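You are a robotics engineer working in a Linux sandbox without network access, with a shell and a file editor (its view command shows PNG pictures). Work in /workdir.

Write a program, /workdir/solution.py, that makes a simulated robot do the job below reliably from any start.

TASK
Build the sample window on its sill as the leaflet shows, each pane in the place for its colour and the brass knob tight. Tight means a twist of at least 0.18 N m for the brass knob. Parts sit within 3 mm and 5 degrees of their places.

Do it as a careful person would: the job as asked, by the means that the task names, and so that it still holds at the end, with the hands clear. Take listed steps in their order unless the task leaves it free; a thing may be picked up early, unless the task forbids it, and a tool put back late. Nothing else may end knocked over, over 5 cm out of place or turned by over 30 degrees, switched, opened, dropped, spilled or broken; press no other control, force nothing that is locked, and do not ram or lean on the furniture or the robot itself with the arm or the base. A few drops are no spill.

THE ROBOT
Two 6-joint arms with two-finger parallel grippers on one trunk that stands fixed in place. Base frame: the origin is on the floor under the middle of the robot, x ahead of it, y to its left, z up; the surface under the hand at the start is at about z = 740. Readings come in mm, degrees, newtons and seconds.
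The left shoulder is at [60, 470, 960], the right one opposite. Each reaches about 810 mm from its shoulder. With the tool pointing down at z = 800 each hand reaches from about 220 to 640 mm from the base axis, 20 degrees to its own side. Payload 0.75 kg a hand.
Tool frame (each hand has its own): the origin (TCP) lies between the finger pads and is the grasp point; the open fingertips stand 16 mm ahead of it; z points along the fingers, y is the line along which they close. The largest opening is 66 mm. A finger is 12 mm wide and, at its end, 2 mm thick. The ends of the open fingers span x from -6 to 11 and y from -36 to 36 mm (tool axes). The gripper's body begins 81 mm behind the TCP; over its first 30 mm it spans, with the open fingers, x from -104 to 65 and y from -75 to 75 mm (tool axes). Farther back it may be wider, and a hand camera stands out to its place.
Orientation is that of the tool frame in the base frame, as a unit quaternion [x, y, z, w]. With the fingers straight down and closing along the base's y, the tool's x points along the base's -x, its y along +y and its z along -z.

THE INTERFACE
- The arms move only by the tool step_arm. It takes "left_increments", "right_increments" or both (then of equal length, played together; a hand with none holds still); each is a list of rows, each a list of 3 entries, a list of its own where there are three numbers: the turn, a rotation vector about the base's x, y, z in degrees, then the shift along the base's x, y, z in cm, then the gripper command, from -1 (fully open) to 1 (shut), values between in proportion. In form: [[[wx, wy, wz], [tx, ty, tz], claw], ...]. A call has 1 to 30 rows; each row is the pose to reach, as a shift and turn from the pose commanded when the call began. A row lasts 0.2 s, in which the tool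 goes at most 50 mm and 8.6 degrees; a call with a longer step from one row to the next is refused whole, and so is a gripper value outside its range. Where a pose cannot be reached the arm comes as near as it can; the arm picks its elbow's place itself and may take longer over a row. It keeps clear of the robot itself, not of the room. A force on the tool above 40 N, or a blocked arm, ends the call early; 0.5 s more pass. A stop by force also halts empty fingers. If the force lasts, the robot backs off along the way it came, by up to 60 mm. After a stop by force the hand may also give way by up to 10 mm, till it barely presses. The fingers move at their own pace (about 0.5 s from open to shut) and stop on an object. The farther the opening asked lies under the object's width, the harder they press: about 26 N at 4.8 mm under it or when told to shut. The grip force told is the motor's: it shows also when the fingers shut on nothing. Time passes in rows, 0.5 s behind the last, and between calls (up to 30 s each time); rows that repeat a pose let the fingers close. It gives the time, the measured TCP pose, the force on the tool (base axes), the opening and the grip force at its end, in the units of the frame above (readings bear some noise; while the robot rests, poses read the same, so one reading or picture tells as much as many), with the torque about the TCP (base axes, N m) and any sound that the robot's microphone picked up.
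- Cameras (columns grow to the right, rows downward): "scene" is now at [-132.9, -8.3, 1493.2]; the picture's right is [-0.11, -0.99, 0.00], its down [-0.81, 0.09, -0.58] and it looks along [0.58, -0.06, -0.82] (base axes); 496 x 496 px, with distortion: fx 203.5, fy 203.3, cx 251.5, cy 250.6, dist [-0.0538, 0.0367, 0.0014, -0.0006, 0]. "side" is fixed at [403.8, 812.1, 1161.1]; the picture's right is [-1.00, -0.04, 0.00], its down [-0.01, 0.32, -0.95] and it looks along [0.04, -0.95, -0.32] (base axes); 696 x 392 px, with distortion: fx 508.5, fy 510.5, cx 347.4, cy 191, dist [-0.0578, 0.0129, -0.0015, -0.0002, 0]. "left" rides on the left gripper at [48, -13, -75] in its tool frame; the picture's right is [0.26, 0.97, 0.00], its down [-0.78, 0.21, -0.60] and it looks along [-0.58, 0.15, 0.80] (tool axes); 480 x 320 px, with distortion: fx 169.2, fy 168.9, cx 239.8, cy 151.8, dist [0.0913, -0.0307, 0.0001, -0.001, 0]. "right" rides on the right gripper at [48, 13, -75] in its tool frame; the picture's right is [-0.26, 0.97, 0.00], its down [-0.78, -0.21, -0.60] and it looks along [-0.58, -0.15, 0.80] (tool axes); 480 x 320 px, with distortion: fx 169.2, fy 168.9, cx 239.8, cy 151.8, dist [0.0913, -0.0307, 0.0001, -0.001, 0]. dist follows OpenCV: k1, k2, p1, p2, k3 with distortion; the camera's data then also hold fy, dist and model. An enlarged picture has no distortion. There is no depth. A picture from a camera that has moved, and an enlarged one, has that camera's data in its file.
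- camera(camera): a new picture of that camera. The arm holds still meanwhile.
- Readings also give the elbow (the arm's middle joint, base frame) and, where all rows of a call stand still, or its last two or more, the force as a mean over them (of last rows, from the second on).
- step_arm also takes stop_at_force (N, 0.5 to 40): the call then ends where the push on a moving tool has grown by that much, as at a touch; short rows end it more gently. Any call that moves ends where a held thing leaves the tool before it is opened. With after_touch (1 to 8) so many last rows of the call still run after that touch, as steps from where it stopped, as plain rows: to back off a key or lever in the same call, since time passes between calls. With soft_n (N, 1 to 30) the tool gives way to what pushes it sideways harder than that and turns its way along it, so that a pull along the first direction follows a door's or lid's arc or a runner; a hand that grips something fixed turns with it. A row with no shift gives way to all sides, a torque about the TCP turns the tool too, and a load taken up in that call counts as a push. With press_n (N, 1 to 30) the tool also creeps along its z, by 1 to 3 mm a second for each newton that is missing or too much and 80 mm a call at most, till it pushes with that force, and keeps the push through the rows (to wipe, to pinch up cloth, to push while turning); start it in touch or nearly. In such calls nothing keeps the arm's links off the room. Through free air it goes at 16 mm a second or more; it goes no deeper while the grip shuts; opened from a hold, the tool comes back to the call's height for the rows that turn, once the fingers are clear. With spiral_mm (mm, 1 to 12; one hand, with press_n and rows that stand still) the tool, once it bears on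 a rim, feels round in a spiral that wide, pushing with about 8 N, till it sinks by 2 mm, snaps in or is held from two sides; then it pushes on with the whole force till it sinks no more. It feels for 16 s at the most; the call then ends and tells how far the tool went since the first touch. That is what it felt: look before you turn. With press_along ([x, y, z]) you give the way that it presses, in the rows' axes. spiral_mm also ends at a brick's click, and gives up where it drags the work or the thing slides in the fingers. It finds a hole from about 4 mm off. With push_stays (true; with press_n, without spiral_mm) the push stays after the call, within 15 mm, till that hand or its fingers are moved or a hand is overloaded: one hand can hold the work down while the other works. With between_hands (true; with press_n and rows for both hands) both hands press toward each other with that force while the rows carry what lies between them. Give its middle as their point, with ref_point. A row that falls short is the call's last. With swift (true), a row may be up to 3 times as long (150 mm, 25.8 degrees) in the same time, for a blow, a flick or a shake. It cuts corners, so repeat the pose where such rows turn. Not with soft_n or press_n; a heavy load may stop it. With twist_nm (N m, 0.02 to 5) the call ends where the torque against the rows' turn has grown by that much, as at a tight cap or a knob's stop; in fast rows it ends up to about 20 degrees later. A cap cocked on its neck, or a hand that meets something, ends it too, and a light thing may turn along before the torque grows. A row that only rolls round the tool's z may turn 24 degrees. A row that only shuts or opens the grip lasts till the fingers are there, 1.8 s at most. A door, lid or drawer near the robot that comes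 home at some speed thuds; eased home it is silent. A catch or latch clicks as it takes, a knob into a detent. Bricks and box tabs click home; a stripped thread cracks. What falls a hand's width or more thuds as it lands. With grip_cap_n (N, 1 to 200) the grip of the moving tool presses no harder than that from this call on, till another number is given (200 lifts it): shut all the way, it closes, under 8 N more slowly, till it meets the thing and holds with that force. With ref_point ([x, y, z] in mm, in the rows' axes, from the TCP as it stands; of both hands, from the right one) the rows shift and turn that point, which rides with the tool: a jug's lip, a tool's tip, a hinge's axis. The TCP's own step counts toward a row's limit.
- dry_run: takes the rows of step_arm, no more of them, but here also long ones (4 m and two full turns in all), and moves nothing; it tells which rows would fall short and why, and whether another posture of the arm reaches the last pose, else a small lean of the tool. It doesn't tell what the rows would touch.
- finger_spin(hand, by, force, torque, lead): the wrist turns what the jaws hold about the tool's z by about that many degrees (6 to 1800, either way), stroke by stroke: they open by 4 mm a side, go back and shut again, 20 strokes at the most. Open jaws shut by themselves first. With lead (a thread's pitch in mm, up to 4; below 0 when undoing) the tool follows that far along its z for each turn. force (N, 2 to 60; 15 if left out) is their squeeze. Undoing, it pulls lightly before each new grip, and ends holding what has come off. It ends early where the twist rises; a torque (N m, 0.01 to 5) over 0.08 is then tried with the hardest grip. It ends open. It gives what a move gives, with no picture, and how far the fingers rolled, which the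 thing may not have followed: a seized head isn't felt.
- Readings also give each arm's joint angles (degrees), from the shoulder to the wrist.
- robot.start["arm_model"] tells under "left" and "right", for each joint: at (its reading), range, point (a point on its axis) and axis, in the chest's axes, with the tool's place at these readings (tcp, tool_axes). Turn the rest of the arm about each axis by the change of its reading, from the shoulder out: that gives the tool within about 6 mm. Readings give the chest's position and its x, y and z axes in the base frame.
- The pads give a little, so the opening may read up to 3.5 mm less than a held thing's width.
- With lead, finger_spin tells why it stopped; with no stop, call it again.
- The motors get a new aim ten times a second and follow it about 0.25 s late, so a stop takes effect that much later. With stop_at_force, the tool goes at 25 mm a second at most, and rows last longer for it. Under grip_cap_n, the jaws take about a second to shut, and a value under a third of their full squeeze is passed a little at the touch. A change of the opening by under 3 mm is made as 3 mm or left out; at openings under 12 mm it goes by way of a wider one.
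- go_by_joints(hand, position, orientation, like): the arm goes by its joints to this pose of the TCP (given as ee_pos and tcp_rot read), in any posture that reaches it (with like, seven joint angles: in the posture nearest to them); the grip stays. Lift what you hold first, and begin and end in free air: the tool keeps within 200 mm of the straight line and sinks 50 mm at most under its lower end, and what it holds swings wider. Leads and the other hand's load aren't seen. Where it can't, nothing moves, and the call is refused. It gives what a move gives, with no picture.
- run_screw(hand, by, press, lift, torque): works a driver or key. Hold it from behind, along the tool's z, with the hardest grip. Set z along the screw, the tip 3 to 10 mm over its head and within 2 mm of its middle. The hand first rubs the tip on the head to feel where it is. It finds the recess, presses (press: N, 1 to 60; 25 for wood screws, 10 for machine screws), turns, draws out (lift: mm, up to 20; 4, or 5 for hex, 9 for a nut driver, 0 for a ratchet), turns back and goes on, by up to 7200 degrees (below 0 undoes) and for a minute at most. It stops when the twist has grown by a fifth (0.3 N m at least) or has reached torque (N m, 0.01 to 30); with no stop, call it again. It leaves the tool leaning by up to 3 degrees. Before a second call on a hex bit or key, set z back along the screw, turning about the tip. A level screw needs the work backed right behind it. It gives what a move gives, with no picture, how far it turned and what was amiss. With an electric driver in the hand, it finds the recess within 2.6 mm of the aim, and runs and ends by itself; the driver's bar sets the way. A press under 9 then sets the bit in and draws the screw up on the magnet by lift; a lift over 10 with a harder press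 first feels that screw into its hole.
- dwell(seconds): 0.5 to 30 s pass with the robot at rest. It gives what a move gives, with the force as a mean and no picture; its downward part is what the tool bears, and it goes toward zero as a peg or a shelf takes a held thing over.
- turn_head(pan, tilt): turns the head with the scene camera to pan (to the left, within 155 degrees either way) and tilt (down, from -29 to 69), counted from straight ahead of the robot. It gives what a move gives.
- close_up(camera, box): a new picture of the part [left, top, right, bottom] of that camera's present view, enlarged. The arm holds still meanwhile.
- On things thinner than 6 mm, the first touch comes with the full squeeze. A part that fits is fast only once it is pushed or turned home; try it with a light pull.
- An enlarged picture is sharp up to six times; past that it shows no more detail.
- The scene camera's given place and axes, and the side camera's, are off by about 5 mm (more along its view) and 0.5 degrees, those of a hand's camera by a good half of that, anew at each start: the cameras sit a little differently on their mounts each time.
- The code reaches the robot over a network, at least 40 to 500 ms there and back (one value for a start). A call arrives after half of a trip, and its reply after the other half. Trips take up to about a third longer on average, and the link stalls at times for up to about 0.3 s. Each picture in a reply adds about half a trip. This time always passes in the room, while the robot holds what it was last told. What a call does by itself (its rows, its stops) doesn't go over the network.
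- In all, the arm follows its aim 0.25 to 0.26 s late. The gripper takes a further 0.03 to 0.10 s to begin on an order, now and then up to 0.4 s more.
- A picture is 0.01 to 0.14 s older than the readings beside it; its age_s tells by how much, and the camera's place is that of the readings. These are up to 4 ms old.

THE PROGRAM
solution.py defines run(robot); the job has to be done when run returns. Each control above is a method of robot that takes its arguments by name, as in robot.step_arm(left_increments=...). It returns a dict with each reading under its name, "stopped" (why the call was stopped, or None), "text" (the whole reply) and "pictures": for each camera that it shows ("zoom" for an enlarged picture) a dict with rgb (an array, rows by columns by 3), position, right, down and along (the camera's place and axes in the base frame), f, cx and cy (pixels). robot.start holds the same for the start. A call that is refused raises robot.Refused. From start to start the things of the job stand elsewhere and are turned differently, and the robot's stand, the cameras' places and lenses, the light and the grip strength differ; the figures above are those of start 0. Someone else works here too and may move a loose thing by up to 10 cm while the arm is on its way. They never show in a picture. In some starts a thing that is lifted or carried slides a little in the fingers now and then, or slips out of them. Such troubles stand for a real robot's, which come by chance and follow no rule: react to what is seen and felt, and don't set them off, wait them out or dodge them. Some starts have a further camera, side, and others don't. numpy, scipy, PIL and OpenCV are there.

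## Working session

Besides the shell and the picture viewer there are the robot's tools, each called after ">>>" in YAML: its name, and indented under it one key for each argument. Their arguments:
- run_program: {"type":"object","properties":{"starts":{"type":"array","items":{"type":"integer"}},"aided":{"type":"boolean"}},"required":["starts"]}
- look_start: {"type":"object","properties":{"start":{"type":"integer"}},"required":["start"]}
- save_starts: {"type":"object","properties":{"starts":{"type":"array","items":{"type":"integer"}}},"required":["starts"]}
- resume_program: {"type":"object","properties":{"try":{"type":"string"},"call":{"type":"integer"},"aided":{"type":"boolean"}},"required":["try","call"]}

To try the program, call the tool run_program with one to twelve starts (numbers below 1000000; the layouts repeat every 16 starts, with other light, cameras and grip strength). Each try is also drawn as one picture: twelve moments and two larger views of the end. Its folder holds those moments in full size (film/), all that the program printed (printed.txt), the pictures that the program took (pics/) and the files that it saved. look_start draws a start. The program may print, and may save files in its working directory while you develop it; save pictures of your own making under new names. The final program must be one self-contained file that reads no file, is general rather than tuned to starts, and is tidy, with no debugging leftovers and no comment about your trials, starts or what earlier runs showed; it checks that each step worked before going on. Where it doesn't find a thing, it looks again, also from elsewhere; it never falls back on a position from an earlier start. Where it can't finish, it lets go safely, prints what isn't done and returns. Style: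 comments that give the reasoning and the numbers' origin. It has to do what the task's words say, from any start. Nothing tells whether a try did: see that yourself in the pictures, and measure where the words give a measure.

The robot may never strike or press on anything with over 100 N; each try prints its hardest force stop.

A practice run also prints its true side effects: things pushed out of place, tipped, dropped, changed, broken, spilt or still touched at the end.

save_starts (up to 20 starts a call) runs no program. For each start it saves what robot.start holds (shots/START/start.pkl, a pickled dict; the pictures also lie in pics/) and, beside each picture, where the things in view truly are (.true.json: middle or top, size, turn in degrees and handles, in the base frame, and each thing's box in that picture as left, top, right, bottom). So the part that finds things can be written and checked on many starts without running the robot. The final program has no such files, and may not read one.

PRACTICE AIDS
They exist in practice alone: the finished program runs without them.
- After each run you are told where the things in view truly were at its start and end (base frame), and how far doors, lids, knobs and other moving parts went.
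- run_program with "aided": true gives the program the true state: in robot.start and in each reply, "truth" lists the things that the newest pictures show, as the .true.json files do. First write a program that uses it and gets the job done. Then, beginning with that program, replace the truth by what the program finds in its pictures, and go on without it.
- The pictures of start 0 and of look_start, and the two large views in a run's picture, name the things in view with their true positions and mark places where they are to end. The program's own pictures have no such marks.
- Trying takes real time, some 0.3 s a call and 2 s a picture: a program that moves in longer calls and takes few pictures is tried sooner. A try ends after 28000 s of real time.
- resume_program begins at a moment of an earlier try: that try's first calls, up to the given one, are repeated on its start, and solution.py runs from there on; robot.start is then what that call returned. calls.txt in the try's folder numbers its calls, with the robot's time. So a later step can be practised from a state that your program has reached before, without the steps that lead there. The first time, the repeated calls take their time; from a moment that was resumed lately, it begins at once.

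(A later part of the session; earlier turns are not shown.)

```bash
cd /workdir; cat src/a_base.py src/b_shapes.py
```

```text
"""Builds the sample window: posts, lower panes, bars, upper panes, head rail, knob.

The parts fit within about half a millimetre, but the arms are soft and lie degrees away from
their readings. So one filter estimates the errors of arms and cameras together with the pose of
every part, from the parts' edges in close-ups, and each move is aimed through that estimate.
Lengths are mm and angles radians unless a name or comment says degrees.
"""
import itertools

import cv2
import numpy as np
from scipy import ndimage
from scipy.spatial import ConvexHull
from scipy.spatial.transform import Rotation

# ---------------------------------------------------------------- rigid motions

DEG = np.pi / 180


def norm(v, axis=None):
    return np.linalg.norm(v, axis=axis)


def unit(v):
    return np.asarray(v, float) / norm(v)


def frame(place=(0, 0, 0), axes=None):
    pose = np.eye(4)
    pose[:3, 3] = place
    if axes is not None:
        pose[:3, :3] = axes
    return pose


def turn(axis, angle):
    pose = np.eye(4)
    i, j = {'x': (1, 2), 'y': (2, 0), 'z': (0, 1)}[axis]
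    pose[i, i] = pose[j, j] = np.cos(angle)
    pose[j, i] = np.sin(angle)
    pose[i, j] = -pose[j, i]
    return pose


def inv(pose):
    return frame(-pose[:3, :3].T @ pose[:3, 3], pose[:3, :3].T)


def apply(pose, points):
    return np.asarray(points, float) @ pose[:3, :3].T + pose[:3, 3]


def raised(pose, height):
    return frame((0, 0, height)) @ pose


def backed(pose, distance):
    return pose @ frame((0, 0, -distance))


def nudge(step):
    """The pose for a shift and a rotation vector."""
    return frame(step[:3], cv2.Rodrigues(np.array(step[3:], float))[0])


def gap(a, b):
    """Shift and rotation vector from pose a to pose b, in a's axes."""
    d = inv(a) @ b
    return np.r_[d[:3, 3], Rotation.from_matrix(d[:3, :3]).as_rotvec()]


def adjoint(pose):
    """Maps a small motion in the pose's own axes to the same motion about the base origin."""
    out = np.zeros((6, 6))
    out[:3, :3] = out[3:, 3:] = pose[:3, :3]
    out[:3, 3:] = np.cross(pose[:3, 3], pose[:3, :3].T).T
    return out


def spread(shift, degrees):
    """Six standard deviations from a shift and an angle, each one number or three."""
    return np.r_[np.ones(3) * shift, np.ones(3) * degrees * DEG]


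# ---------------------------------------------------------------- the arms' kinematics

# Link lengths and ranges are those of robot.start["arm_model"]; its third joint is fixed.
SIDES = {'left': 1, 'right': -1}
OTHER = {'left': 'right', 'right': 'left'}
UPPER_ARM, FOREARM, HAND = (59.55, 0, 300), 300, 199.74
LOWEST = np.radians([-175, -104, 2, -175, -105, -175])
HIGHEST = np.radians([175, 70, 178, 175, 126, 175])
JOINT_AXES = 'zyyzyz'
JOINT_STEPS = [frame(p) for p in ((0, 0, 0), (0, 0, 0), UPPER_ARM, (0, 0, FOREARM), (0, 0, 0), (0, 0, 0))]
TOOL_STEP = frame((0, 0, HAND))


def shoulder(hand):
    return np.array([60, 470 * SIDES[hand], 960.])


def chain(hand, q):
    """The frames behind each of the six joints, then the tool's."""
    pose, frames = frame(shoulder(hand)), []
    for step, axis, angle in zip(JOINT_STEPS, JOINT_AXES, q):
        pose = pose @ step @ turn(axis, angle)
        frames.append(pose)
    return frames + [pose @ TOOL_STEP]


def forward(hand, q):
    return chain(hand, q)[-1]


def inverse(hand, pose):
    """Joint angles for a tool pose (elbow up, wrist not flipped), or None if it is too far."""
    wrist = pose[:3, 3] - HAND * pose[:3, 2] - shoulder(hand)
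    upper, skew = norm(UPPER_ARM), np.arctan2(UPPER_ARM[0], UPPER_ARM[2])
    cosine = (wrist @ wrist - upper ** 2 - FOREARM ** 2) / (2 * upper * FOREARM)
    if abs(cosine) > 1:
        return None
    bend, waist = np.arccos(cosine), np.arctan2(wrist[1], wrist[0])
    lift = (np.arctan2(np.hypot(*wrist[:2]), wrist[2]) - skew
            - np.arctan2(FOREARM * np.sin(bend), upper + FOREARM * cosine))
    r = (turn('z', waist) @ turn('y', lift + bend + skew)).T @ pose
    return np.array([waist, lift, bend + skew, np.arctan2(r[1, 2], r[0, 2]),
                     np.arccos(np.clip(r[2, 2], -1, 1)), np.arctan2(r[2, 1], -r[2, 0])])


def joint_room(q):
    """Angle left to the nearest end of a range, the stretched elbow or the straight wrist."""
    if q is None:
        return -1
    return min((q - LOWEST).min(), (HIGHEST - q).min(), q[2] - 18 * DEG, q[4] - 8 * DEG)


def pointing(place, heading, tilt):
    """A tool pose that leans by tilt from straight down toward the heading."""
    return frame(place) @ turn('z', heading) @ turn('y', np.pi - tilt)


# ---------------------------------------------------------------- shapes

TABLE = 740
# Rough colours under even light; only the steps between neighbouring colours are compared.
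COLOURS = {'table': (105, 103, 105), 'wood': (160, 110, 68), 'white': (215, 207, 203),
           'dark': (42, 42, 45), 'hole': (70, 45, 28), 'brass': (190, 150, 60),
           'robot': (45, 43, 43), 'finger': (40, 38, 38), 'unknown': (120, 115, 105),
           'bronze': (120, 65, 40), 'green': (50, 140, 70), 'frosted': (205, 200, 205),
           'blue': (50, 85, 180)}
OPACITY = {'bronze': .5, 'green': .5, 'frosted': .75, 'blue': .55}


class Solid:
    """A convex piece of one material, with its face planes and edges."""

    def __init__(self, corners, stuff):
        self.corners, self.stuff = np.array(corners, float), stuff
        hull = ConvexHull(self.corners)
        _, first = np.unique(np.round(hull.equations, 4) + 0., axis=0, return_index=True)
        self.planes = hull.equations[np.sort(first)]
        on = (np.abs(self.corners @ self.planes[:, :3].T + self.planes[:, 3]) < 1e-3).astype(int)
        self.edges = np.argwhere(np.triu(on @ on.T >= 2, 1))
        low, high = self.corners.min(0), self.corners.max(0)
        self.middle, self.half = (low + high) / 2, (high - low) / 2


def box(xs, ys, zs, stuff):
    return Solid(list(itertools.product(xs, ys, zs)), stuff)


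def loft(sections, stuff):
    """A solid through rectangles, each given as (x range, y range, z)."""
    return Solid([(x, y, z) for xs, ys, z in sections for x in xs for y in ys], stuff)


def lathe(x, profile, stuff, sides=16):
    """A round solid about the vertical through x, from (radius, z) pairs."""
    mean = 2 / (1 + np.cos(np.pi / sides))
    return Solid([(x + mean * r * np.cos(a), mean * r * np.sin(a), z)
                  for r, z in profile for a in np.arange(sides) * 2 * np.pi / sides], stuff)


def pm(size, middle=0):
    return middle - size, middle + size


# The parts' sizes were measured in close-ups. In every part x runs along the window's width,
# y through it and z up; a post's origin is its shoulder, the sill's and the blocks' their top.
PITCH, POST, TENON, GROOVE = 124, 147, 22, 3.15
DOWEL, STUD = 14, 30


def post(core, top):
    return [box(pm(13), (GROOVE, 12), (0, POST), 'white'), box(pm(13), (-12, -GROOVE), (0, POST), 'white'),
            box(core, pm(GROOVE), (0, POST), 'white'), top,
            loft([(pm(6), pm(7.5), 0), (pm(6), pm(7.5), 2 - TENON), (pm(4), pm(5.5), -TENON)], 'wood')]


SHAPES = {
    'sill': [box(pm(170), pm(50), (-30, -27), 'dark'), box(pm(165), pm(45), (-27, 0), 'wood'),
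             box(pm(PITCH), pm(GROOVE), (-1, .02), 'hole')]
    + [box(pm(6.5, x), pm(8), (-1, .02), 'hole') for x in (-PITCH, 0, PITCH)],
    'post block': [box(pm(40), pm(105), (-28, 0), 'wood')],
    'pane block': [box(pm(65), pm(100), (-20, 0), 'wood')]
    + [box(pm(58), pm(3, y), (-1, .02), 'hole') for y in (-75, -25, 25, 75)],
    'stile': post((-13, 6), lathe(0, [(4, POST), (4, POST + DOWEL - 2.7), (2.3, POST + DOWEL)], 'wood')),
    'mullion': post(pm(6), lathe(0, [(3, POST), (3, POST + STUD)], 'brass')),
    'bar': [box(pm(48.3), (3, 10), pm(8), 'white'), box(pm(48.3), (-10, -3), pm(8), 'white'),
            box(pm(48.3), pm(3), pm(4.5), 'white'),
            box((48.3, 55.5), pm(2.5), pm(4.5), 'wood'), box((-55.5, -48.3), pm(2.5), pm(4.5), 'wood')],
    'rail': [box(pm(145), pm(14), pm(9), 'white')]
    + [lathe(x, [(r, 8), (r, 9.02)], 'hole', 8) for x, r in ((-PITCH, 4.45), (0, 3.6), (PITCH, 4.45))],
    'knob': [lathe(0, [(10, 0), (10, 7.5)], 'brass'), lathe(0, [(13.7, 7.5), (13.7, 21.6), (10.8, 23.5)], 'brass')],
    'leaflet': [loft([(pm(210), (-96, -92), 0), (pm(210), (88, 92), 265)], 'white')],
}
for tint in OPACITY:
    SHAPES[tint] = [loft([(pm(53), pm(2.5), -36), (pm(55.5), pm(2.5), -33.5),
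                          (pm(55.5), pm(2.5), 33.5), (pm(53), pm(2.5), 36)], tint)]
TABLE_TOP = box((200, 900), pm(750), (700, TABLE), 'table')
DECK = box((-300, 160), pm(700), (700, 900), 'robot')

# The gripper in its tool frame, measured in pictures of it; a finger's y counts from its pad.
FINGER_TIP = [((-4.2, 5.85), (-.3, 1.1), 16), ((-18.5, 14), (3.6, 19.4), -25)]
FINGER_ROOT = [((-20, 15), (3.6, 20), -25), ((-28, 26), (4, 26), -36), ((-26, 22), (5, 27), -48),
               ((-20, 20), (7, 27), -72)]
FINGER_BOXES = [((-6, 7), (0, 3.5), (11, 16)), ((-8.5, 8.5), (0, 6.5), (4, 11)), ((-12, 10.5), (0, 11), (-6, 4)),
                ((-16, 13), (2, 16), (-16, -6)), ((-20, 16), (3, 20), (-26, -16)),
                ((-28, 27), (4, 27), (-48, -26)), ((-21, 21), (6, 27), (-72, -48))]
HAND_BODY = [box((-35, 28), pm(76), (-95, -69), 'robot'), box((-40, 25), pm(26), (-135, -95), 'robot'),
             box(pm(35), pm(35), (-225, -135), 'robot'), box((-112, -35), pm(26), (-137, -87), 'robot')]
LENS_BOX = {hand: box((25, 68), pm(16, -15 * side), (-98, -70), 'robot') for hand, side in SIDES.items()}
ARM_LINKS = {1: box((-30, 80), pm(32), (0, 320), 'robot'), 2: box(pm(32), pm(32), (-30, FOREARM), 'robot')}
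FINGER_SOLIDS = [loft(FINGER_TIP, 'finger'), loft(FINGER_ROOT, 'robot')]
FINGER_BLOCKS = [box(*b, 'robot') for b in FINGER_BOXES]


def fingers(tool, opening, solids):
    """(pose, solid) of both fingers; the second is the mirror image of the first."""
    pad = frame((0, opening / 2, 0))
    return [(pose, s) for pose in (tool @ pad, tool @ np.diag([1., -1, 1, 1]) @ pad) for s in solids]


class Boxes:
    """Oriented boxes, for clearance tests."""

    def __init__(self, middle, axes, half):
        self.middle, self.axes, self.half = middle, axes, half

    @classmethod
    def of(cls, pieces):
        pieces = [(pose, s) for pose, s in pieces if s.stuff != 'hole']
        return cls(np.array([apply(pose, s.middle) for pose, s in pieces]).reshape(-1, 3),
                   np.array([pose[:3, :3] for pose, _ in pieces]).reshape(-1, 3, 3),
                   np.array([s.half for _, s in pieces]).reshape(-1, 3))

    def at(self, pose):
        return Boxes(apply(pose, self.middle), pose[:3, :3] @ self.axes, self.half)

    def __add__(self, other):
        return Boxes(*(np.concatenate([getattr(self, k), getattr(other, k)]) for k in ('middle', 'axes', 'half')))

    def clearance(self, other, enough=40):
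        """A lower bound of the distance (separating axes), negative if they overlap."""
        offset = other.middle[None] - self.middle[:, None]
        outside = np.abs(np.einsum('abi,bij->abj', offset, other.axes)) - other.half
        i, j = np.nonzero(norm(np.maximum(outside, 0), 2) - norm(self.half, 1)[:, None] < enough)
        if not len(i):
            return enough
        a, b = self.axes[i].transpose(0, 2, 1), other.axes[j].transpose(0, 2, 1)
        u, v = a[:, :, None], b[:, None]
        across = (u[..., [1, 2, 0]] * v[..., [2, 0, 1]] - u[..., [2, 0, 1]] * v[..., [1, 2, 0]]).reshape(-1, 9, 3)
        ways = np.concatenate([a, b, across / np.maximum(norm(across, 2), 1e-3)[..., None]], 1)
        apart = (np.abs(ways @ offset[i, j][..., None]) - np.abs(ways @ self.axes[i]) @ self.half[i][..., None]
                 - np.abs(ways @ other.axes[j]) @ other.half[j][..., None])
        return min(enough, apart.max(1).min())
```

```bash
cd /workdir; cat src/c_edges.py src/d_world.py
```

```text
# ---------------------------------------------------------------- edges in pictures

def camera_pose(picture):
    axes = np.array([picture['right'], picture['down'], picture['along']]).T
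    return frame(picture['position'], Rotation.from_matrix(axes).as_matrix())


def project(picture, camera, points):
    seen = apply(inv(camera), points)
    return seen[..., :2] / np.maximum(seen[..., 2:], 1e-3) * picture['f'] + [picture['cx'], picture['cy']]


def rays(picture, camera, pixels):
    flat = (pixels - [picture['cx'], picture['cy']]) / picture['f']
    ways = np.c_[flat, np.ones(len(flat))] @ camera[:3, :3].T
    return ways / norm(ways, 1)[:, None]


def cast(scene, eye, ways):
    """Traces rays through (name, pose, solid) pieces.

    Gives depth, piece and normal of the first hit, the colour seen, and the first opaque piece.
    """
    count = len(ways)
    depth, piece, normal = np.full((2, count), np.inf), np.full((2, count), -1), np.zeros((2, count, 3))
    for k, (_, pose, solid) in enumerate(scene):
        centre = apply(pose, solid.middle) - eye
        near = np.flatnonzero(centre @ centre - (ways @ centre) ** 2 < solid.half @ solid.half)
        if not len(near):
            continue
        faces = solid.planes[:, :3] @ pose[:3, :3].T
        slant = ways[near] @ faces.T
        slant[np.abs(slant) < 1e-12] = 1e-12
        along = -(solid.planes[:, 3] + faces @ (eye - pose[:3, 3])) / slant
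        entries = np.where(slant < 0, along, -np.inf)
        entry, layer = entries.max(1), int(solid.stuff in OPACITY)
        hit = (entry < np.where(slant > 0, along, np.inf).min(1)) & (entry > 0) & (entry < depth[layer, near])
        i = near[hit]
        depth[layer, i], piece[layer, i], normal[layer, i] = entry[hit], k, faces[entries.argmax(1)[hit]]
    glass = depth[1] < depth[0]
    colours = np.array([COLOURS[s.stuff] for _, _, s in scene] + [COLOURS['unknown']], float)
    cover = (np.array([OPACITY.get(s.stuff, 1) for _, _, s in scene] + [0])[piece[1]] * glass)[:, None]
    colour = colours[piece[0]] * (.74 + .26 * normal[0, :, 2:]) * (1 - cover) + .85 * cover * colours[piece[1]]
    first = glass.astype(int), np.arange(count)
    return depth[first], piece[first], normal[first], colour, piece[0]


def edge_points(picture, camera, scene, names, spacing=7):
    """Points on the named things' edges, spacing pixels apart: place, direction, piece, edge."""
    size, found = np.array(picture['rgb'].shape[1::-1]), [np.zeros((0, 8))]
    for k, (name, pose, solid) in enumerate(scene):
        if name not in names:
            continue
        corners = apply(pose, solid.corners)
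        depth, pixels = apply(inv(camera), corners)[:, 2], project(picture, camera, corners)
        if depth.max() < 10 or depth.min() > 10 and ((pixels.max(0) < 0) | (pixels.min(0) > size)).any():
            continue
        for e, (a, b) in enumerate(solid.edges):
            length = norm(pixels[a] - pixels[b])
            if length < 2.5:
                continue
            n = int(np.clip(length / spacing, 1, 300))
            t = (np.arange(n) + .5) / n
            if min(depth[a], depth[b]) > 10:
                t = t * depth[a] / (t * depth[a] + (1 - t) * depth[b])
            line = corners[b] - corners[a]
            found.append(np.c_[corners[a] + t[:, None] * line, np.tile([*unit(line), k, e], (n, 1))])
    found = np.vstack(found)
    pixels = project(picture, camera, found[:, :3])
    ahead = apply(inv(camera), found[:, :3])[:, 2] > 15
    return found[ahead & (pixels > 5).all(1) & (pixels < size - 6).all(1)]


def visible_edges(picture, camera, scene, names):
    """Those edge points that should show, with their pixel, normal and expected colour step."""
    found = edge_points(picture, camera, scene, names)
    points, own, eye = found[:, :3], found[:, 6].astype(int), camera[:3, 3]
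    pixels = project(picture, camera, points)
    along = project(picture, camera, points + .1 * found[:, 3:6]) - pixels
    across = along[:, ::-1] * [1, -1] / (norm(along, 1)[:, None] + 1e-12)
    # Four rays across each point tell what lies on both sides, and whether that is wide enough.
    probes = np.vstack([pixels + k * across for k in (-2.5, -.3, .3, 2.5)])
    depth, piece, normal, colour, behind = (a.reshape(4, len(points), *a.shape[1:])
                                            for a in cast(scene, eye, rays(picture, camera, probes)))
    distance = norm(points - eye, 1)
    close = .5 + 6 * distance / picture['f']
    labels = {}
    surface = np.array([labels.setdefault((n, s.stuff), len(labels)) for n, _, s in scene] + [-1])[piece]
    stuffs = np.array([s.stuff for _, _, s in scene] + ['unknown'])
    facing = (normal[:-1] * normal[1:]).sum(2)
    same = surface[1] == surface[2]
    jump = np.abs(np.minimum(depth[1], 1e5) - np.minimum(depth[2], 1e5)) > 2 * close
    shows = (((piece[1:3] == own) & (np.abs(depth[1:3] - distance) < close)).any(0)
             & (depth[1:3].min(0) > distance - close) & (surface[0] == surface[1]) & (surface[2] == surface[3])
             & (~same | ((facing[1] < .75) | jump) & (facing[0] > .9) & (facing[2] > .9) & (stuffs[own] != 'finger'))
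             & ~(stuffs[piece] == 'robot').any(0))
    edges = dict(point=points, pixel=pixels, across=across, piece=own, line=own * 1000 + found[:, 7],
                 step=np.log(colour[3] / colour[0]), vague=(stuffs[behind] == 'unknown').any(0))
    return {k: v[shows] for k, v in edges.items()}


# Log colour as brightness, red against blue, and green against both.
OPPONENTS = np.array([[1, 1, 1], [1.5, 0, -1.5], [-1, 2, -1]]).T / 3


def edge_matches(picture, edges, doubt, keep=5):
    """The likeliest picture edges across each point (doubt: pixels): offsets and weights."""
    reach = int(np.clip(3 * doubt.max() + 2, 5, 70))
    steps = np.arange(-reach - 3, reach + 4.)
    line = edges['pixel'][:, None] + steps[:, None] * edges['across'][:, None]
    along, image, profile = edges['across'][:, None, ::-1] * [1, -1], picture['rgb'].astype(np.float32), 0
    for k in range(-2, 3):
        at = (line + k * along).astype(np.float32)
        profile += cv2.remap(image, at[..., 0], at[..., 1], cv2.INTER_LINEAR, borderMode=cv2.BORDER_REPLICATE) / 5
    slope = norm(profile[:, 3:-1] - profile[:, 1:-3], 2)
    before, here, after = slope[:, :-2], slope[:, 1:-1], slope[:, 2:]
    offset = steps[3:-3] + .5 * (before - after) / np.minimum(before - 2 * here + after, -1e-6)
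    log = np.log(profile + 6)
    step = (log[:, 5:-1] + log[:, 6:] - log[:, 1:-5] - log[:, :-6]) / 2 @ OPPONENTS
    expected = (edges['step'] @ OPPONENTS)[:, None]
    # Shading changes brightness much more than hue; an unknown background leaves both open.
    width = ([.25, .06, .04] + [.25, .35, .35] * np.abs(expected) + edges['vague'][:, None, None] * [.6, .4, .3])
    contrast = norm(step * [1, 2, 2], 2)
    weight = ((here > before) & (here >= after)) * np.exp(-.5 * (((step - expected) / width) ** 2).sum(2))
    weight *= contrast ** 2 / (contrast ** 2 + .08 ** 2) * here ** 2 / (here ** 2 + 8 ** 2)
    best = np.argsort(-weight * np.exp(-.5 * (steps[3:-3] / (2 * doubt[:, None] + 3)) ** 2), 1)[:, :keep]
    return np.take_along_axis(offset, best, 1), np.take_along_axis(weight, best, 1)


def edge_slopes(picture, camera, edges):
    """How far each point moves across its edge (pixels) per small motion about the base origin."""
    seen, across = apply(inv(camera), edges['point']), edges['across']
    push = np.c_[across, -(across * seen[:, :2]).sum(1) / seen[:, 2]] * picture['f'] / seen[:, 2:] @ camera[:3, :3].T
    return np.c_[push, np.cross(edges['point'], push)]


class EdgeFit:
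    """Robust fit of a state with unit prior to edge points that each have several matches."""
    STRAY = .03  # weight of the guess that none of a point's matches is its edge

    def __init__(self, slopes, offsets, weights, share, noise, prior):
        self.slopes, self.offsets, self.weights = slopes, offsets, weights
        self.share, self.noise, self.prior = share, noise, prior

    def likeness(self, moved, width, rows=slice(None)):
        return self.weights[rows] * np.exp(-.5 * ((moved[..., None] - self.offsets[rows]) / width[:, None]) ** 2)

    def merit(self, moved, width, rows=slice(None)):
        return (self.share[rows] * np.log1p(self.likeness(moved, width, rows).sum(-1) / self.STRAY)).sum(-1)

    def value(self, state):
        return self.merit(self.slopes @ state, 1.5 * self.noise) - .5 * norm(state - self.prior) ** 2

    def settle(self, state, blurs):
        """Reweighted least squares from coarse to fine: state, information, matched share."""
        for blur in blurs:
            width = np.hypot(self.noise, blur)
            trust = self.likeness(self.slopes @ state, width)
            trust /= trust.sum(1, keepdims=True) + self.STRAY
            gain = self.share / width ** 2
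            information = np.eye(len(state)) + (self.slopes.T * gain * trust.sum(1)) @ self.slopes
            state = np.linalg.solve(information, self.prior + self.slopes.T @ (gain * (trust * self.offsets).sum(1)))
        return state, information, trust.sum(1)

    def solve(self, groups, rng):
        """Settles from where it stands, then from random starts within each group of directions."""
        best = self.settle(np.zeros(len(self.prior)), (2, 1.4, 1, .5, 0, 0))
        for ways in groups:
            slopes = self.slopes @ ways
            doubt = norm(slopes, 1)
            rows = rng.permutation(np.flatnonzero(doubt > 1.5))[:250]
            if len(rows) < 5:
                continue
            start, tries = best[0], rng.normal(size=(1200, ways.shape[1])) * rng.uniform(.3, 1.5, (1200, 1))
            merits = self.merit(self.slopes[rows] @ start + tries @ slopes[rows].T,
                                np.hypot(self.noise, .25 * doubt)[rows], rows) - .5 * (tries ** 2).sum(1)
            for k in np.argsort(-merits)[:5]:
                found = self.settle(start + ways @ tries[k], [b * doubt for b in (.25, .18, .12, .07, .04, .02, 0, 0)])
                if self.value(found[0]) > self.value(best[0]):
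                    best = found
        return best


# ---------------------------------------------------------------- the estimate of robot and parts

# Errors of one arm and their size before any picture: where it stands, its joints' zeros, their
# give under gravity, their play (which changes with each move), and its camera's seat.
ARM_ERRORS = {'base': spread(4, .5), 'zero': np.full(6, 1.5 * DEG), 'flex': np.full(6, .4 * DEG),
              'play': np.full(6, .08 * DEG), 'mount': spread(3, .4)}
PARTS = {'sill': 'sill', 'post block': 'post block', 'pane block': 'pane block', 'mullion': 'mullion',
         'near stile': 'stile', 'far stile': 'stile', 'first bar': 'bar', 'second bar': 'bar',
         'rail': 'rail', 'knob': 'knob', 'leaflet': 'leaflet', **{tint: tint for tint in OPACITY}}


class World:
    """A Kalman filter over the robot's errors and the parts' poses.

    A part's pose is kept relative to its carrier: the table (None), a hand or another part.
    """

    def __init__(self):
        sizes = {'scene': spread(4, .5)}
        sizes.update({(hand, k): v for hand in SIDES for k, v in ARM_ERRORS.items()})
        self.errors = {key: np.zeros(6) for key in sizes}
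        sizes.update({name: spread(1, 1) for name in PARTS})
        self.slot = {key: slice(6 * i, 6 * i + 6) for i, key in enumerate(sizes)}
        self.cov = np.diag(np.concatenate(list(sizes.values())) ** 2)
        self.carrier, self.relative = {}, {}
        self.joints, self.opening, self.mount, self.scene_camera = {}, {}, {}, None
        self.furniture = [('table', np.eye(4), TABLE_TOP), ('deck', np.eye(4), DECK)]
        self.rng = np.random.default_rng(0)

    def bent_chain(self, hand, q):
        """The arm's true frames at these readings, the joints' motions and gravity's levers."""
        frames = chain(hand, q)
        axes = np.array([f[:3, 'xyz'.index(a)] for f, a in zip(frames, JOINT_AXES)])
        pivots = np.array([f[:3, 3] for f in frames[:6]])
        levers = np.cross(axes, backed(frames[6], HAND / 2)[:3, 3] - pivots)[:, 2] / 500
        e = {k: self.errors[hand, k] for k in ARM_ERRORS}
        stand = frame(shoulder(hand)) @ nudge(e['base']) @ frame(-shoulder(hand))
        frames = [stand @ f for f in chain(hand, q + e['zero'] + e['play'] + e['flex'] * levers)]
        return frames, np.c_[np.cross(pivots, axes), axes].T, levers

    def locate(self, name, joints=None):
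        """Pose of a hand or part, and its motion about the base origin per change of the state."""
        if name is None:
            return np.eye(4), np.zeros((6, len(self.cov)))
        if name in SIDES:
            frames, motions, levers = self.bent_chain(name, (joints or self.joints)[name])
            slopes = np.zeros((6, len(self.cov)))
            slopes[:, self.slot[name, 'base']] = adjoint(frame(shoulder(name)))
            slopes[:, self.slot[name, 'zero']] = slopes[:, self.slot[name, 'play']] = motions
            slopes[:, self.slot[name, 'flex']] = motions * levers
            return frames[6], slopes
        pose, slopes = self.locate(self.carrier[name], joints)
        pose = pose @ self.relative[name]
        slopes[:, self.slot[name]] += adjoint(pose)
        return pose, slopes

    def camera(self, camera, joints=None):
        if camera == 'scene':
            key, (pose, slopes) = 'scene', self.locate(None)
            pose = self.scene_camera
        else:
            key, (pose, slopes) = (camera, 'mount'), self.locate(camera, joints)
            pose = pose @ self.mount[camera]
        pose = pose @ nudge(self.errors[key])
        slopes[:, self.slot[key]] += adjoint(pose)
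        return pose, slopes

    def pose(self, name):
        return self.locate(name)[0]

    def doubt(self, name, against):
        """Standard deviations of a part's pose relative to another, in its own axes."""
        pose, slopes = self.locate(name)
        slopes = adjoint(inv(pose)) @ (slopes - self.locate(against)[1])
        return np.sqrt(np.diag(slopes @ self.cov @ slopes.T))

    def readings_for(self, hand, pose):
        """The joint readings at which the tool truly has this pose, or None."""
        q = inverse(hand, pose)
        for _ in range(4):
            if q is None:
                break
            q = inverse(hand, pose @ inv(self.bent_chain(hand, q)[0][6]) @ forward(hand, q))
        return q

    def put(self, name, carrier, relative, sizes):
        """Starts a part's estimate afresh."""
        self.carrier[name], self.relative[name] = carrier, relative
        self.cov[self.slot[name]] = self.cov[:, self.slot[name]] = 0
        self.loosen(name, sizes)

    def forget(self, name):
        self.carrier.pop(name, None)
        self.relative.pop(name, None)

    def loosen(self, name, sizes):
        self.cov[self.slot[name], self.slot[name]] += np.diag(np.square(sizes))

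    def hand_to(self, name, carrier):
        """Changes a part's carrier and keeps what is known of its pose."""
        (pose, slopes), (base, base_slopes) = self.locate(name), self.locate(carrier)
        change = np.eye(len(self.cov))
        change[self.slot[name]] = adjoint(inv(pose)) @ (slopes - base_slopes)
        self.cov = change @ self.cov @ change.T
        self.carrier[name], self.relative[name] = carrier, inv(base) @ pose
        self.loosen(name, spread(.02, .01))

    def moved(self, hand, q):
        """Takes new joint readings; the farther the arm went, the less is known of its play."""
        if hand in self.joints:
            kept, slot = np.exp(-np.abs(q - self.joints[hand]).max() / (30 * DEG)), self.slot[hand, 'play']
            self.errors[hand, 'play'] *= kept
            self.cov[slot] *= kept
            self.cov[:, slot] *= kept
            self.cov[slot, slot] += np.diag(ARM_ERRORS['play'] ** 2 * (1 - kept ** 2))
        self.joints[hand] = q

    def held(self, hand):
        return next((name for name, carrier in self.carrier.items() if carrier == hand), None)

    def pieces(self, names, joints=None):
        poses = {name: self.locate(name, joints)[0] for name in names}
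        return [(name, pose, s) for name, pose in poses.items() for s in SHAPES[PARTS[name]]]

    def scene(self, picture):
        """All that a picture may show, as (name, pose, solid)."""
        scene = self.furniture + self.pieces(self.carrier, picture['joints'])
        for hand in SIDES:
            frames = self.bent_chain(hand, picture['joints'][hand])[0]
            own = hand == picture['camera']
            scene += [(hand if own and s.stuff == 'finger' else 'robot', pose, s)
                      for pose, s in fingers(frames[6], picture['opening'][hand], FINGER_SOLIDS)]
            if not own:
                scene += [('robot', frames[6], s) for s in HAND_BODY + [LENS_BOX[hand]]]
                scene += [('robot', frames[k], s) for k, s in ARM_LINKS.items()]
        return scene

    def measure(self, picture, names, root):
        """One picture's edge points as rows of the fit; root spans the present doubt."""
        camera, camera_slopes = self.camera(picture['camera'], picture['joints'])
        scene = self.scene(picture)
        edges = visible_edges(picture, camera, scene, names)
        if not len(edges['point']):
            return None
        owners, push = np.array([name for name, _, _ in scene])[edges['piece']], edge_slopes(picture, camera, edges)
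        slopes = -push @ camera_slopes
        for name in set(owners):
            slopes[owners == name] += push[owners == name] @ self.locate(name, picture['joints'])[1]
        # Points of one line share its error; the shapes themselves are good to some 0.15 mm.
        _, line, count = np.unique(edges['line'], return_inverse=True, return_counts=True)
        noise = np.hypot(.6, np.where(owners == picture['camera'], .6, .15) * norm(push[:, :3], 1))
        return (slopes, *edge_matches(picture, edges, norm(slopes @ root, 1)), count[line] ** -.5, noise, owners)

    def absorb(self, pictures, names=None):
        """Fits the state to the pictures. Gives, per part, its edge points and the share matched."""
        names = set(self.carrier) | set(SIDES) if names is None else set(names)
        root = np.linalg.cholesky(self.cov)
        unroot, total, doubt = np.linalg.inv(root), np.zeros(len(root)), root
        groups = [np.linalg.qr((self.camera(c)[1] @ root).T)[0] for c in sorted({p['camera'] for p in pictures})]
        groups += [np.linalg.qr(unroot[:, self.slot[name]])[0] for name in self.carrier if name in names]
        for attempt in range(6):
            rows = [r for r in (self.measure(p, names, doubt) for p in pictures) if r]
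            if not rows:
                return {}
            slopes, offsets, weights, share, noise, owners = (np.concatenate(c) for c in zip(*rows))
            fit = EdgeFit(slopes @ root, offsets, weights, share, noise, -total)
            step, information, matched = fit.solve(groups if attempt == 0 else [], self.rng)
            total += step
            change = root @ step
            for key in self.errors:
                self.errors[key] = self.errors[key] + change[self.slot[key]]
            for name in self.relative:
                self.relative[name] = self.relative[name] @ nudge(change[self.slot[name]])
            doubt = root @ np.linalg.cholesky(np.linalg.inv(information))
            if np.percentile(np.abs(fit.slopes @ step), 98) < 1.5:
                break
        self.cov = doubt @ doubt.T
        return {name: ((owners == name).sum(), matched[owners == name].mean()) for name in map(str, set(owners))}
```

```bash
cd /workdir; cat src/e_rig.py src/g_plan.py
```

```text
# ---------------------------------------------------------------- moving and looking

# Each joint stops this far short of its aim (dry friction), and gravity holds it this far off;
# both were read from slow sweeps. The sag is learnt further from every free move.
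FRICTION = np.radians([.17, 1.25, .35, .2, .3, .2])
SAG = np.radians([0, -1.1, -.2, 0, 0, 0])
FULL_OPENING = 66


class Setback(Exception):
    """A step did not work out; the job looks again and takes it anew."""


def between(a, b, share):
    """The pose that share of the way from a to b."""
    return a @ nudge(gap(a, b) * share)


class Rig:
    """The robot's controls, in terms of true poses."""

    def __init__(self, robot):
        self.robot, self.world = robot, World()
        self.aim, self.sag = {}, {hand: SAG.copy() for hand in SIDES}
        self.claw = {hand: -1. for hand in SIDES}
        self.lenses = robot.start['pictures']
        self.read(robot.start)
        for hand in SIDES:
            self.aim[hand] = self.world.joints[hand]
            self.world.mount[hand] = inv(forward(hand, self.aim[hand])) @ camera_pose(self.lenses[hand])
        self.world.scene_camera = camera_pose(self.lenses['scene'])

    def read(self, reply):
        self.reply = reply
        for hand in SIDES:
            axes = Rotation.from_quat(reply[hand + '_tcp_rot']).as_matrix()
            self.take_pose(hand, frame(reply[hand + '_ee_pos'], axes))
            self.world.opening[hand] = reply[hand + '_grip_width']

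    def take_pose(self, hand, pose):
        q = inverse(hand, pose)
        if q is not None:
            self.world.moved(hand, q)

    def play(self, hand, aims, **options):
        """Sends joint aims as rows. False if the robot cut them short."""
        steps = [self.aim[hand]]
        for aim in aims:
            step = gap(forward(hand, steps[-1]), forward(hand, aim))
            count = int(max(norm(step[:3]) / 45, norm(step[3:]) / (7.5 * DEG))) + 1
            steps += list(np.linspace(steps[-1], aim, count + 1)[1:])
        for first in range(1, len(steps), 30):
            start, rows = forward(hand, self.aim[hand]), []
            for aim in steps[first:first + 30]:
                pose = forward(hand, aim)
                swing = Rotation.from_matrix(pose[:3, :3] @ start[:3, :3].T).as_rotvec(degrees=True)
                rows.append([swing.tolist(), ((pose - start)[:3, 3] / 10).tolist(), self.claw[hand]])
            self.read(self.robot.step_arm(**{hand + '_increments': rows}, **options))
            self.aim[hand] = aim
            if self.reply['stopped'] or 'now the measured' in self.reply['text']:
                self.aim[hand] = self.world.joints[hand]
                return False
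        return True

    def glide(self, hand, path, free=True, **options):
        """Follows joint readings, each aim leading by its friction; ends with no joint strained."""
        aims, last, drive = [], self.world.joints[hand], np.zeros(6)
        for q in path:
            drive = np.clip(drive + (q - last) / (.08 * DEG), -1, 1)
            aims.append(q + self.sag[hand] + FRICTION * drive)
            last = q
        done = self.play(hand, aims + aims[-1:] * 2 + [last + self.sag[hand]], **options)
        if done and free:
            self.sag[hand] += .5 * (np.abs(drive) > .9) * np.clip(last - self.world.joints[hand], -DEG, DEG)
        return done

    def travel(self, hand, corners):
        """Goes through joint readings at up to 30 mm and 6 degrees a row, easing in and out."""
        path = []
        for a, b in zip([self.world.joints[hand]] + corners, corners):
            poses = [forward(hand, q) for q in np.linspace(a, b, 9)]
            steps = np.array([gap(p, q) for p, q in zip(poses, poses[1:])])
            count = int(8 * max(norm(steps[:, :3], 1).max() / 30, norm(steps[:, 3:], 1).max() / (6 * DEG))) + 2
            t = np.arange(1, count + 1) / count
            path += list(a + (b - a) * (t - np.sin(2 * np.pi * t) / (4 * np.pi))[:, None])
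        if not self.glide(hand, path):
            raise Setback(f'the {hand} arm was stopped on its way')

    def slide(self, hand, target, step=8, free=True, start=None, **options):
        """Moves the tool along a straight line to a true pose, step mm a row."""
        start = self.world.pose(hand) if start is None else start
        way = gap(start, target)
        count = int(max(norm(way[:3]) / step, norm(way[3:]) / (step * .4 * DEG))) + 1
        path = [self.world.readings_for(hand, between(start, target, k / count)) for k in range(1, count + 1)]
        if min(map(joint_room, path)) < -2 * DEG:
            raise Setback(f'the {hand} arm cannot reach there')
        return self.glide(hand, path, free, **options)

    def grip(self, hand, opening, rows=4, **options):
        self.claw[hand] = float(np.clip(1 - 2 * opening / FULL_OPENING, -1, 1))
        self.play(hand, [self.aim[hand]] * rows, **options)

    def jump(self, hand, pose):
        """Goes by joints to a pose as read; after that the commanded pose is known exactly."""
        q, sign = inverse(hand, pose), -SIDES[hand]
        like = np.insert(np.degrees(q) * [sign, 1, 1, sign, 1, sign], 2, 0)
        self.read(self.robot.go_by_joints(hand=hand, position=pose[:3, 3].tolist(), like=like.tolist(),
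                                          orientation=Rotation.from_matrix(pose[:3, :3]).as_quat().tolist()))
        self.aim[hand] = q

    def pixels(self, camera, points):
        """Where points fall in the camera's own, distorted picture, and which of them it shows."""
        lens = self.lenses[camera]
        seen = apply(inv(self.world.camera(camera)[0]), points)
        flat = seen[:, :2] / np.maximum(seen[:, 2:], 1)
        r2 = np.minimum((flat ** 2).sum(1, keepdims=True), 2.5)
        k1, k2 = lens.get('dist', (0, 0))[:2]
        pixels = flat * (1 + k1 * r2 + k2 * r2 ** 2) * lens['f'] + [lens['cx'], lens['cy']]
        return pixels, (seen[:, 2] > 10) & (pixels > 0).all(1) & (pixels < lens['rgb'].shape[1::-1]).all(1)

    def shoot(self, camera, points=None, margin=0):
        """A close-up of some points and margin mm round them (None if out of view), or of all."""
        size = np.array(self.lenses[camera]['rgb'].shape[1::-1])
        low, high = np.zeros(2), size
        if points is not None:
            shifts = np.vstack([np.zeros(3), np.eye(3), -np.eye(3)]) * margin
            pixels, shown = self.pixels(camera, (np.reshape(points, (-1, 1, 3)) + shifts).reshape(-1, 3))
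            if not shown.any():
                return None
            low, high = pixels[shown].min(0), pixels[shown].max(0)
        span = size * np.clip(((high - low) / size).max(), 1 / 6, 1)  # sharp up to six times
        corner = np.clip((low + high - span) / 2, 0, size - span)
        reply = self.robot.close_up(camera=camera, box=np.round(np.r_[corner, corner + span]).astype(int).tolist())
        picture = dict(reply['pictures']['zoom'], camera=camera)
        if camera in SIDES:
            self.take_pose(camera, camera_pose(picture) @ inv(self.world.mount[camera]))
        return dict(picture, joints=dict(self.world.joints), opening=dict(self.world.opening))

    def look(self, *views, names=None):
        """Takes close-ups, each given as shoot's arguments, and fits the estimate to them."""
        pictures = [p for p in (self.shoot(*view) for view in views) if p]
        return self.world.absorb(pictures, names) if pictures else {}


# ---------------------------------------------------------------- planning

PAD = 8       # the pads bear on a part this far ahead of the tool's origin
LEEWAY = 8    # room between each open finger and the part as the hand comes
LET_GO = 4    # the same as it leaves
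BACK = 45     # length of the straight way in and out
HOVER = 38    # a part is brought this far over its guides; the stud stands 30 over the posts
PARKED = {hand: pointing((340, 450 * side, 1100), -55 * DEG * side, 30 * DEG) for hand, side in SIDES.items()}


class Grip:
    """A way to hold a part: the tool's pose in the part's frame, and the width between the pads."""

    def __init__(self, pose, width):
        self.pose, self.width = pose, width


def grips_round(points, closings):
    """Grips at these points for each (heading of the closing line, width), from all round."""
    return [Grip(backed(frame(point) @ turn('z', heading + flip) @ turn('y', np.pi - lean), PAD), width)
            for point in points for heading, width in closings for flip in (0, np.pi)
            for lean in np.radians(np.arange(-180, 180, 10))]


POST_GRIPS = grips_round([(0, 0, z) for z in (60, 85, 110, 132)], [(0, 24), (np.pi / 2, 26)])
PANE_GRIPS = grips_round([(x, 0, z) for x in (-42, -21, 0, 21, 42) for z in (-28, 0, 28)
                          if z or abs(x) > 40], [(0, 5)])
GRIPS = {'stile': POST_GRIPS, 'mullion': POST_GRIPS, **{tint: PANE_GRIPS for tint in OPACITY},
         'bar': grips_round([(x, 0, z) for x in (-34, -17, 0, 17, 34) for z in (-4, 4)], [(0, 20)]),
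         'rail': grips_round([(x, 0, z) for x in range(-100, 101, 20) for z in (-4, 4)], [(0, 28)]),
         'knob': grips_round([(0, 0, 15)], [(a * DEG, 27.4) for a in range(0, 180, 15)])}


def part_boxes(name):
    """Boxes round a part in its own frame."""
    if name == 'leaflet':
        return Boxes.of([(frame((0, 0, 132)) @ turn('x', -35 * DEG), box(pm(215), pm(8), pm(165), 'white'))])
    return Boxes.of((np.eye(4), s) for s in SHAPES[PARTS[name]])


def middle_of(name):
    boxes = part_boxes(name)
    return np.average(boxes.middle, 0, boxes.half.prod(1))


class Planner:
    """Chooses grips, hand-overs and paths that are in reach and clear of everything known."""
    BODY = {hand: Boxes.of((np.eye(4), s) for s in HAND_BODY + [LENS_BOX[hand]]) for hand in SIDES}
    LINKS = {k: Boxes.of([(np.eye(4), s)]) for k, s in ARM_LINKS.items()}

    def __init__(self, world):
        self.world, self.finger_boxes = world, {}

    def fingers(self, opening):
        opening = round(min(opening, FULL_OPENING))
        if opening not in self.finger_boxes:
            self.finger_boxes[opening] = Boxes.of(fingers(np.eye(4), opening, FINGER_BLOCKS))
        return self.finger_boxes[opening]

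    def hand(self, hand, opening):
        return self.BODY[hand] + self.fingers(opening)

    def arm(self, hand, q, tip):
        """The arm's boxes at these readings; tip: the boxes that ride with the tool."""
        frames = self.world.bent_chain(hand, q)[0]
        return sum((link.at(frames[k]) for k, link in self.LINKS.items()), tip.at(frames[6]))

    def loaded(self, hand):
        """The hand as it is, with what it holds."""
        boxes, name = self.hand(hand, self.world.opening[hand]), self.world.held(hand)
        return boxes + part_boxes(name).at(self.world.relative[name]) if name else boxes

    def room(self, *without):
        """Boxes of the furniture and of the parts that no hand holds."""
        names = [n for n, carrier in self.world.carrier.items() if n not in without and carrier not in SIDES]
        return sum((part_boxes(n).at(self.world.pose(n)) for n in names),
                   Boxes.of((pose, s) for _, pose, s in self.world.furniture))

    def strain(self, hand, poses):
        """A cost for coming near the ends of the reach at these tool poses; None beyond them."""
        if any(joint_room(inverse(hand, pose)) < 0 for pose in poses):
            return None
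        least = min(joint_room(self.world.readings_for(hand, pose)) for pose in poses)
        return None if least < 4 * DEG else max(0, 1 - least / (25 * DEG)) ** 2 * 1.5

    def clear(self, hand, pose, opening, room, body=6, tips=1.5):
        """Whether the hand is clear at a pose; the fingers may come closer than the rest."""
        forearm = self.LINKS[2].at(chain(hand, inverse(hand, pose))[2])
        return ((self.BODY[hand].at(pose) + forearm).clearance(room, body) >= body
                and self.fingers(opening).at(pose).clearance(room, tips) >= tips)

    def grips(self, name):
        """The part's grips at which it is clear of the gripper's body, for each hand."""
        key = PARTS[name]
        if key not in self.finger_boxes:
            boxes = part_boxes(name)
            self.finger_boxes[key] = [(hand, g) for hand in SIDES for g in GRIPS[key]
                                      if self.BODY[hand].at(g.pose).clearance(boxes, 5) >= 5]
        return self.finger_boxes[key]

    def burden(self, name, grip, pose):
        """A cost for a part that hangs off to one side of the pads, and for a leaning tool."""
        tool = pose @ grip.pose
        lever = apply(pose, middle_of(name)) - apply(tool, (0, 0, PAD))
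        return (norm(lever[:2]) / 35) ** 2 + (np.arccos(np.clip(-tool[2, 2], -1, 1)) / (65 * DEG)) ** 2

    def pick_cost(self, name, hand, grip, pose, room):
        tool = pose @ grip.pose
        if tool[2, 2] > .1:
            return None
        ways = [tool, backed(tool, BACK / 2), backed(tool, BACK), raised(tool, 22), raised(tool, 45)]
        strain = self.strain(hand, ways)
        if strain is None or not all(self.clear(hand, p, grip.width + 2 * LEEWAY, room) for p in ways):
            return None
        return strain + self.burden(name, grip, pose)

    def place_cost(self, name, hand, grip, seat, room):
        """Cost of seating a part with this grip, and the height from which it is left to slide."""
        tool = seat.pose @ grip.pose
        if tool[2, 2] > .1 or self.strain(hand, [raised(tool, seat.entry + HOVER), raised(tool, seat.entry)]) is None:
            return None
        opening, fall = grip.width + 2 * LET_GO, None
        for height in np.r_[np.arange(seat.entry + HOVER, seat.most_fall, -15), np.arange(seat.most_fall, 0, -3), 0]:
            pose = raised(tool, height)
            if joint_room(inverse(hand, pose)) < 6 * DEG or not self.clear(hand, pose, opening, room, 5):
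                break
            fall = height
        if fall is None or fall > seat.most_fall:
            return None
        ways = [backed(raised(tool, fall), d) for d in (0, BACK / 2, BACK)]
        strain = self.strain(hand, ways + [raised(tool, seat.entry + HOVER)])
        if strain is None or not all(self.clear(hand, p, opening, room, 5) for p in ways):
            return None
        camera = inv(raised(tool, seat.entry) @ self.world.mount[hand])
        seen = apply(camera, apply(raised(seat.pose, seat.entry), seat.leading))
        hidden = np.mean((np.abs(seen[:, :2]) > seen[:, 2:] * (1.3, .85)).any(1))
        return strain + 2 * self.burden(name, grip, seat.pose) + hidden + fall / 20 + seat.cost, fall

    def picks(self, name, pose, among=None):
        room = self.room(name)
        costs = ((self.pick_cost(name, hand, g, pose, room), hand, g) for hand, g in among or self.grips(name))
        return sorted((c for c in costs if c[0] is not None), key=lambda c: c[0])

    def places(self, name, seats, among=None):
        room = self.room(name)
        costs = ((self.place_cost(name, hand, g, seat, room), hand, g, seat)
                 for hand, g in among or self.grips(name) for seat in seats)
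        return sorted(((c[0], hand, g, seat, c[1]) for c, hand, g, seat in costs if c), key=lambda c: c[0])

    def meeting(self, name, giver, given, taken):
        """A pose in the air at which the other hand can take the part over, or None."""
        taker = OTHER[giver]
        giving, taking = self.hand(giver, given.width + 2 * LET_GO), self.hand(taker, taken.width + 2 * LEEWAY)
        for out, back in ((0, 0), (0, BACK / 2), (BACK / 2, 0), (0, BACK), (BACK, 0)):
            if giving.at(backed(given.pose, out)).clearance(taking.at(backed(taken.pose, back)), 12) < 12:
                return None
        room, options = self.room(name), []
        centre = frame(-middle_of(name))
        for place, heading in itertools.product(((330, 0, 1000), (400, 0, 1020), (300, 70, 1000), (300, -70, 1000)),
                                                np.radians(np.arange(0, 360, 20))):
            pose = frame(place) @ turn('z', heading) @ centre
            tools = [(hand, backed(pose @ g.pose, d)) for hand, g in ((giver, given), (taker, taken)) for d in (0, BACK)]
            least = min(joint_room(inverse(hand, tool)) for hand, tool in tools)
            if least > 10 * DEG:
                options.append((least, pose, tools))
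        for _, pose, tools in sorted(options, key=lambda o: -o[0])[:8]:
            arms = [self.arm(hand, inverse(hand, tool), self.BODY[hand]) for hand, tool in tools[::2]]
            if (arms[0].clearance(arms[1], 20) >= 20 and part_boxes(name).at(pose).clearance(room, 15) >= 15
                    and all(self.clear(hand, tool, FULL_OPENING, room, 15, 15) for hand, tool in tools)):
                return pose
        return None

    def resting_places(self, name):
        """Free upright poses on the table, those in both arms' best reach first."""
        room, boxes = self.room(name, 'table'), part_boxes(name)
        height = TABLE - (boxes.middle - boxes.half)[:, 2].min()
        spots = sorted(itertools.product(range(250, 500, 35), range(-280, 281, 40)),
                       key=lambda p: np.hypot(p[0] - 300, p[1]))
        for (x, y), heading in itertools.product(spots, np.radians(np.arange(0, 360, 30))):
            pose = frame((x, y, height)) @ turn('z', heading)
            if boxes.at(raised(pose, 3)).clearance(room, 2) >= 2:
                yield pose

    def route(self, name, seats):
        """How a part gets to its seat: the first hand and grip, and what that hand then does."""
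        world, places = self.world, self.places(name, seats)
        holder = world.carrier[name] if world.carrier[name] in SIDES else None
        if holder:
            grip = Grip(inv(world.relative[name]), world.opening[holder] + 1)
            starts, direct = [(0, holder, grip)], self.places(name, seats, [(holder, grip)])
        else:
            starts, direct = self.picks(name, world.pose(name)), places
        first = {(hand, id(g)): cost for cost, hand, g in starts}
        best = min(((first[hand, id(g)] + cost, hand, g, ('seat', seat, fall))
                    for cost, hand, g, seat, fall in direct if (hand, id(g)) in first),
                   key=lambda r: r[0], default=(np.inf, None, None, None))
        # A hand-over counts as much as a slide of 40 mm, a detour over the table a little more.
        if name != 'knob':
            pairs = sorted(((a[0] + b[0] + 2, a, b) for a in starts for b in places[:150] if a[1] != b[1]),
                           key=lambda p: p[0])
            for cost, (_, hand, given), (_, _, taken, _, _) in pairs[:4000]:
                if cost >= best[0]:
                    break
                pose = self.meeting(name, hand, given, taken)
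                if pose is not None:
                    best = cost, hand, given, ('pass', pose, taken)
        if PARTS[name] in ('bar', 'rail', 'knob') and starts and places and starts[0][0] + places[0][0] + 3 < best[0]:
            room = self.room(name)
            for pose in itertools.islice(self.resting_places(name), 600):
                put = next((s for s in starts[:12] if self.pick_cost(name, *s[1:], pose, room) is not None), None)
                get = put and next((p for p in places[:12] if self.pick_cost(name, *p[1:3], pose, room) is not None), None)
                if get:
                    if put[0] + get[0] + 3 < best[0]:
                        best = put[0] + get[0] + 3, put[1], put[2], ('rest', pose)
                    break
        return best[1:] if best[1] else None

    def path(self, hand, target):
        """Joint readings through which the hand gets to a pose with its load, or None."""
        world, other = self.world, OTHER[hand]
        start, goal, tip = world.joints[hand], world.readings_for(hand, target), self.loaded(hand)
        if joint_room(goal) < 0:
            return None
        room = self.room() + self.arm(other, world.joints[other], self.loaded(other))
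        ends = [(world.pose(hand)[:3, 3], self.arm(hand, start, tip).clearance(room)),
                (target[:3, 3], self.arm(hand, goal, tip).clearance(room))]

        def free(a, b):
            # Soft joints stray up to 15 mm on the way; near an end, its own room must do.
            for q in np.linspace(a, b, int(np.abs(b - a).max() / (1.5 * DEG)) + 3)[1:]:
                place = forward(hand, q)[:3, 3]
                needed = min(18, *(clear - 1 + max(0, norm(place - end) - 20) / 6 for end, clear in ends))
                if self.arm(hand, q, tip).clearance(room, needed) < needed:
                    return False
            return True

        def aside(q, scale):
            pose = forward(hand, q)
            shift = scale * (world.rng.normal(size=3) * 50 + (-20, 20 * SIDES[hand], 70))
            return inverse(hand, frame(shift) @ backed(pose, scale * world.rng.uniform(0, 60)))

        if free(start, goal):
            return [goal]
        for scale in np.linspace(.3, 2.5, 120):
            a, b = aside(start, scale), aside(goal, scale)
            if min(joint_room(a), joint_room(b)) > 3 * DEG and free(start, a) and free(goal, b) and free(a, b):
                return [b, goal] if free(start, b) else [a, goal] if free(a, goal) else [a, b, goal]
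        return None


class Seat:
    """A place in the window: its pose, and how a part goes down into it.

    entry: height over the place at which the part meets its guides; leading: the points that
    meet them; most_fall: greatest height from which the guides bring it home by themselves.
    """

    def __init__(self, sill, relative, entry, leading, most_fall=0, cost=0):
        self.relative, self.pose = relative, sill @ relative
        self.entry, self.leading, self.most_fall, self.cost = entry, np.array(leading, float), most_fall, cost


# Heights over the sill's top, stacked from its groove's floor, 72 mm panes and the bar's web.
LOWER_PANE = 32
BAR = LOWER_PANE + 36 + 4.5
UPPER_PANE = BAR + 4.5 + 36
LEFT_BAY, RIGHT_BAY = -PITCH / 2, PITCH / 2


def seats_for(sill, name, x, z):
    """The seats at this place in the sill's frame, one for each way round that the part fits."""
    kind, place = PARTS[name], frame((x, 0, z))
    both = place, place @ turn('z', np.pi)
    if kind == 'stile':
        return [Seat(sill, both[x > 0], TENON, [(0, 0, -TENON)])]
    if kind == 'mullion':
        return [Seat(sill, p, TENON, [(0, 0, -TENON)]) for p in both]
    if kind == 'rail':
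        return [Seat(sill, p, STUD, [(k * PITCH, 0, -9) for k in (-1, 0, 1)]) for p in both]
    if kind == 'knob':
        return [Seat(sill, place @ turn('z', a * DEG), STUD - 18, [(0, 0, 0)]) for a in (0,)]
    half, guided = (8, 20) if kind == 'bar' else (36, 40)
    entry = POST - z + half
    return [Seat(sill, p, entry, [(-55, 0, -half), (55, 0, -half)], entry - guided) for p in both]


# The leaflet's steps 2 to 7: what goes where, left and right as the robot sees them.
STEPS = [[(['mullion'], 0, 0)],
         [(['far stile', 'near stile'], -PITCH, 0), (['near stile', 'far stile'], PITCH, 0)],
         [(['bronze'], RIGHT_BAY, LOWER_PANE), (['frosted'], LEFT_BAY, LOWER_PANE)],
         [(['first bar', 'second bar'], LEFT_BAY, BAR), (['first bar', 'second bar'], RIGHT_BAY, BAR)],
         [(['green'], RIGHT_BAY, UPPER_PANE), (['blue'], LEFT_BAY, UPPER_PANE)],
         [(['rail'], 0, POST + 9)],
         [(['knob'], 0, POST + 18)]]
```

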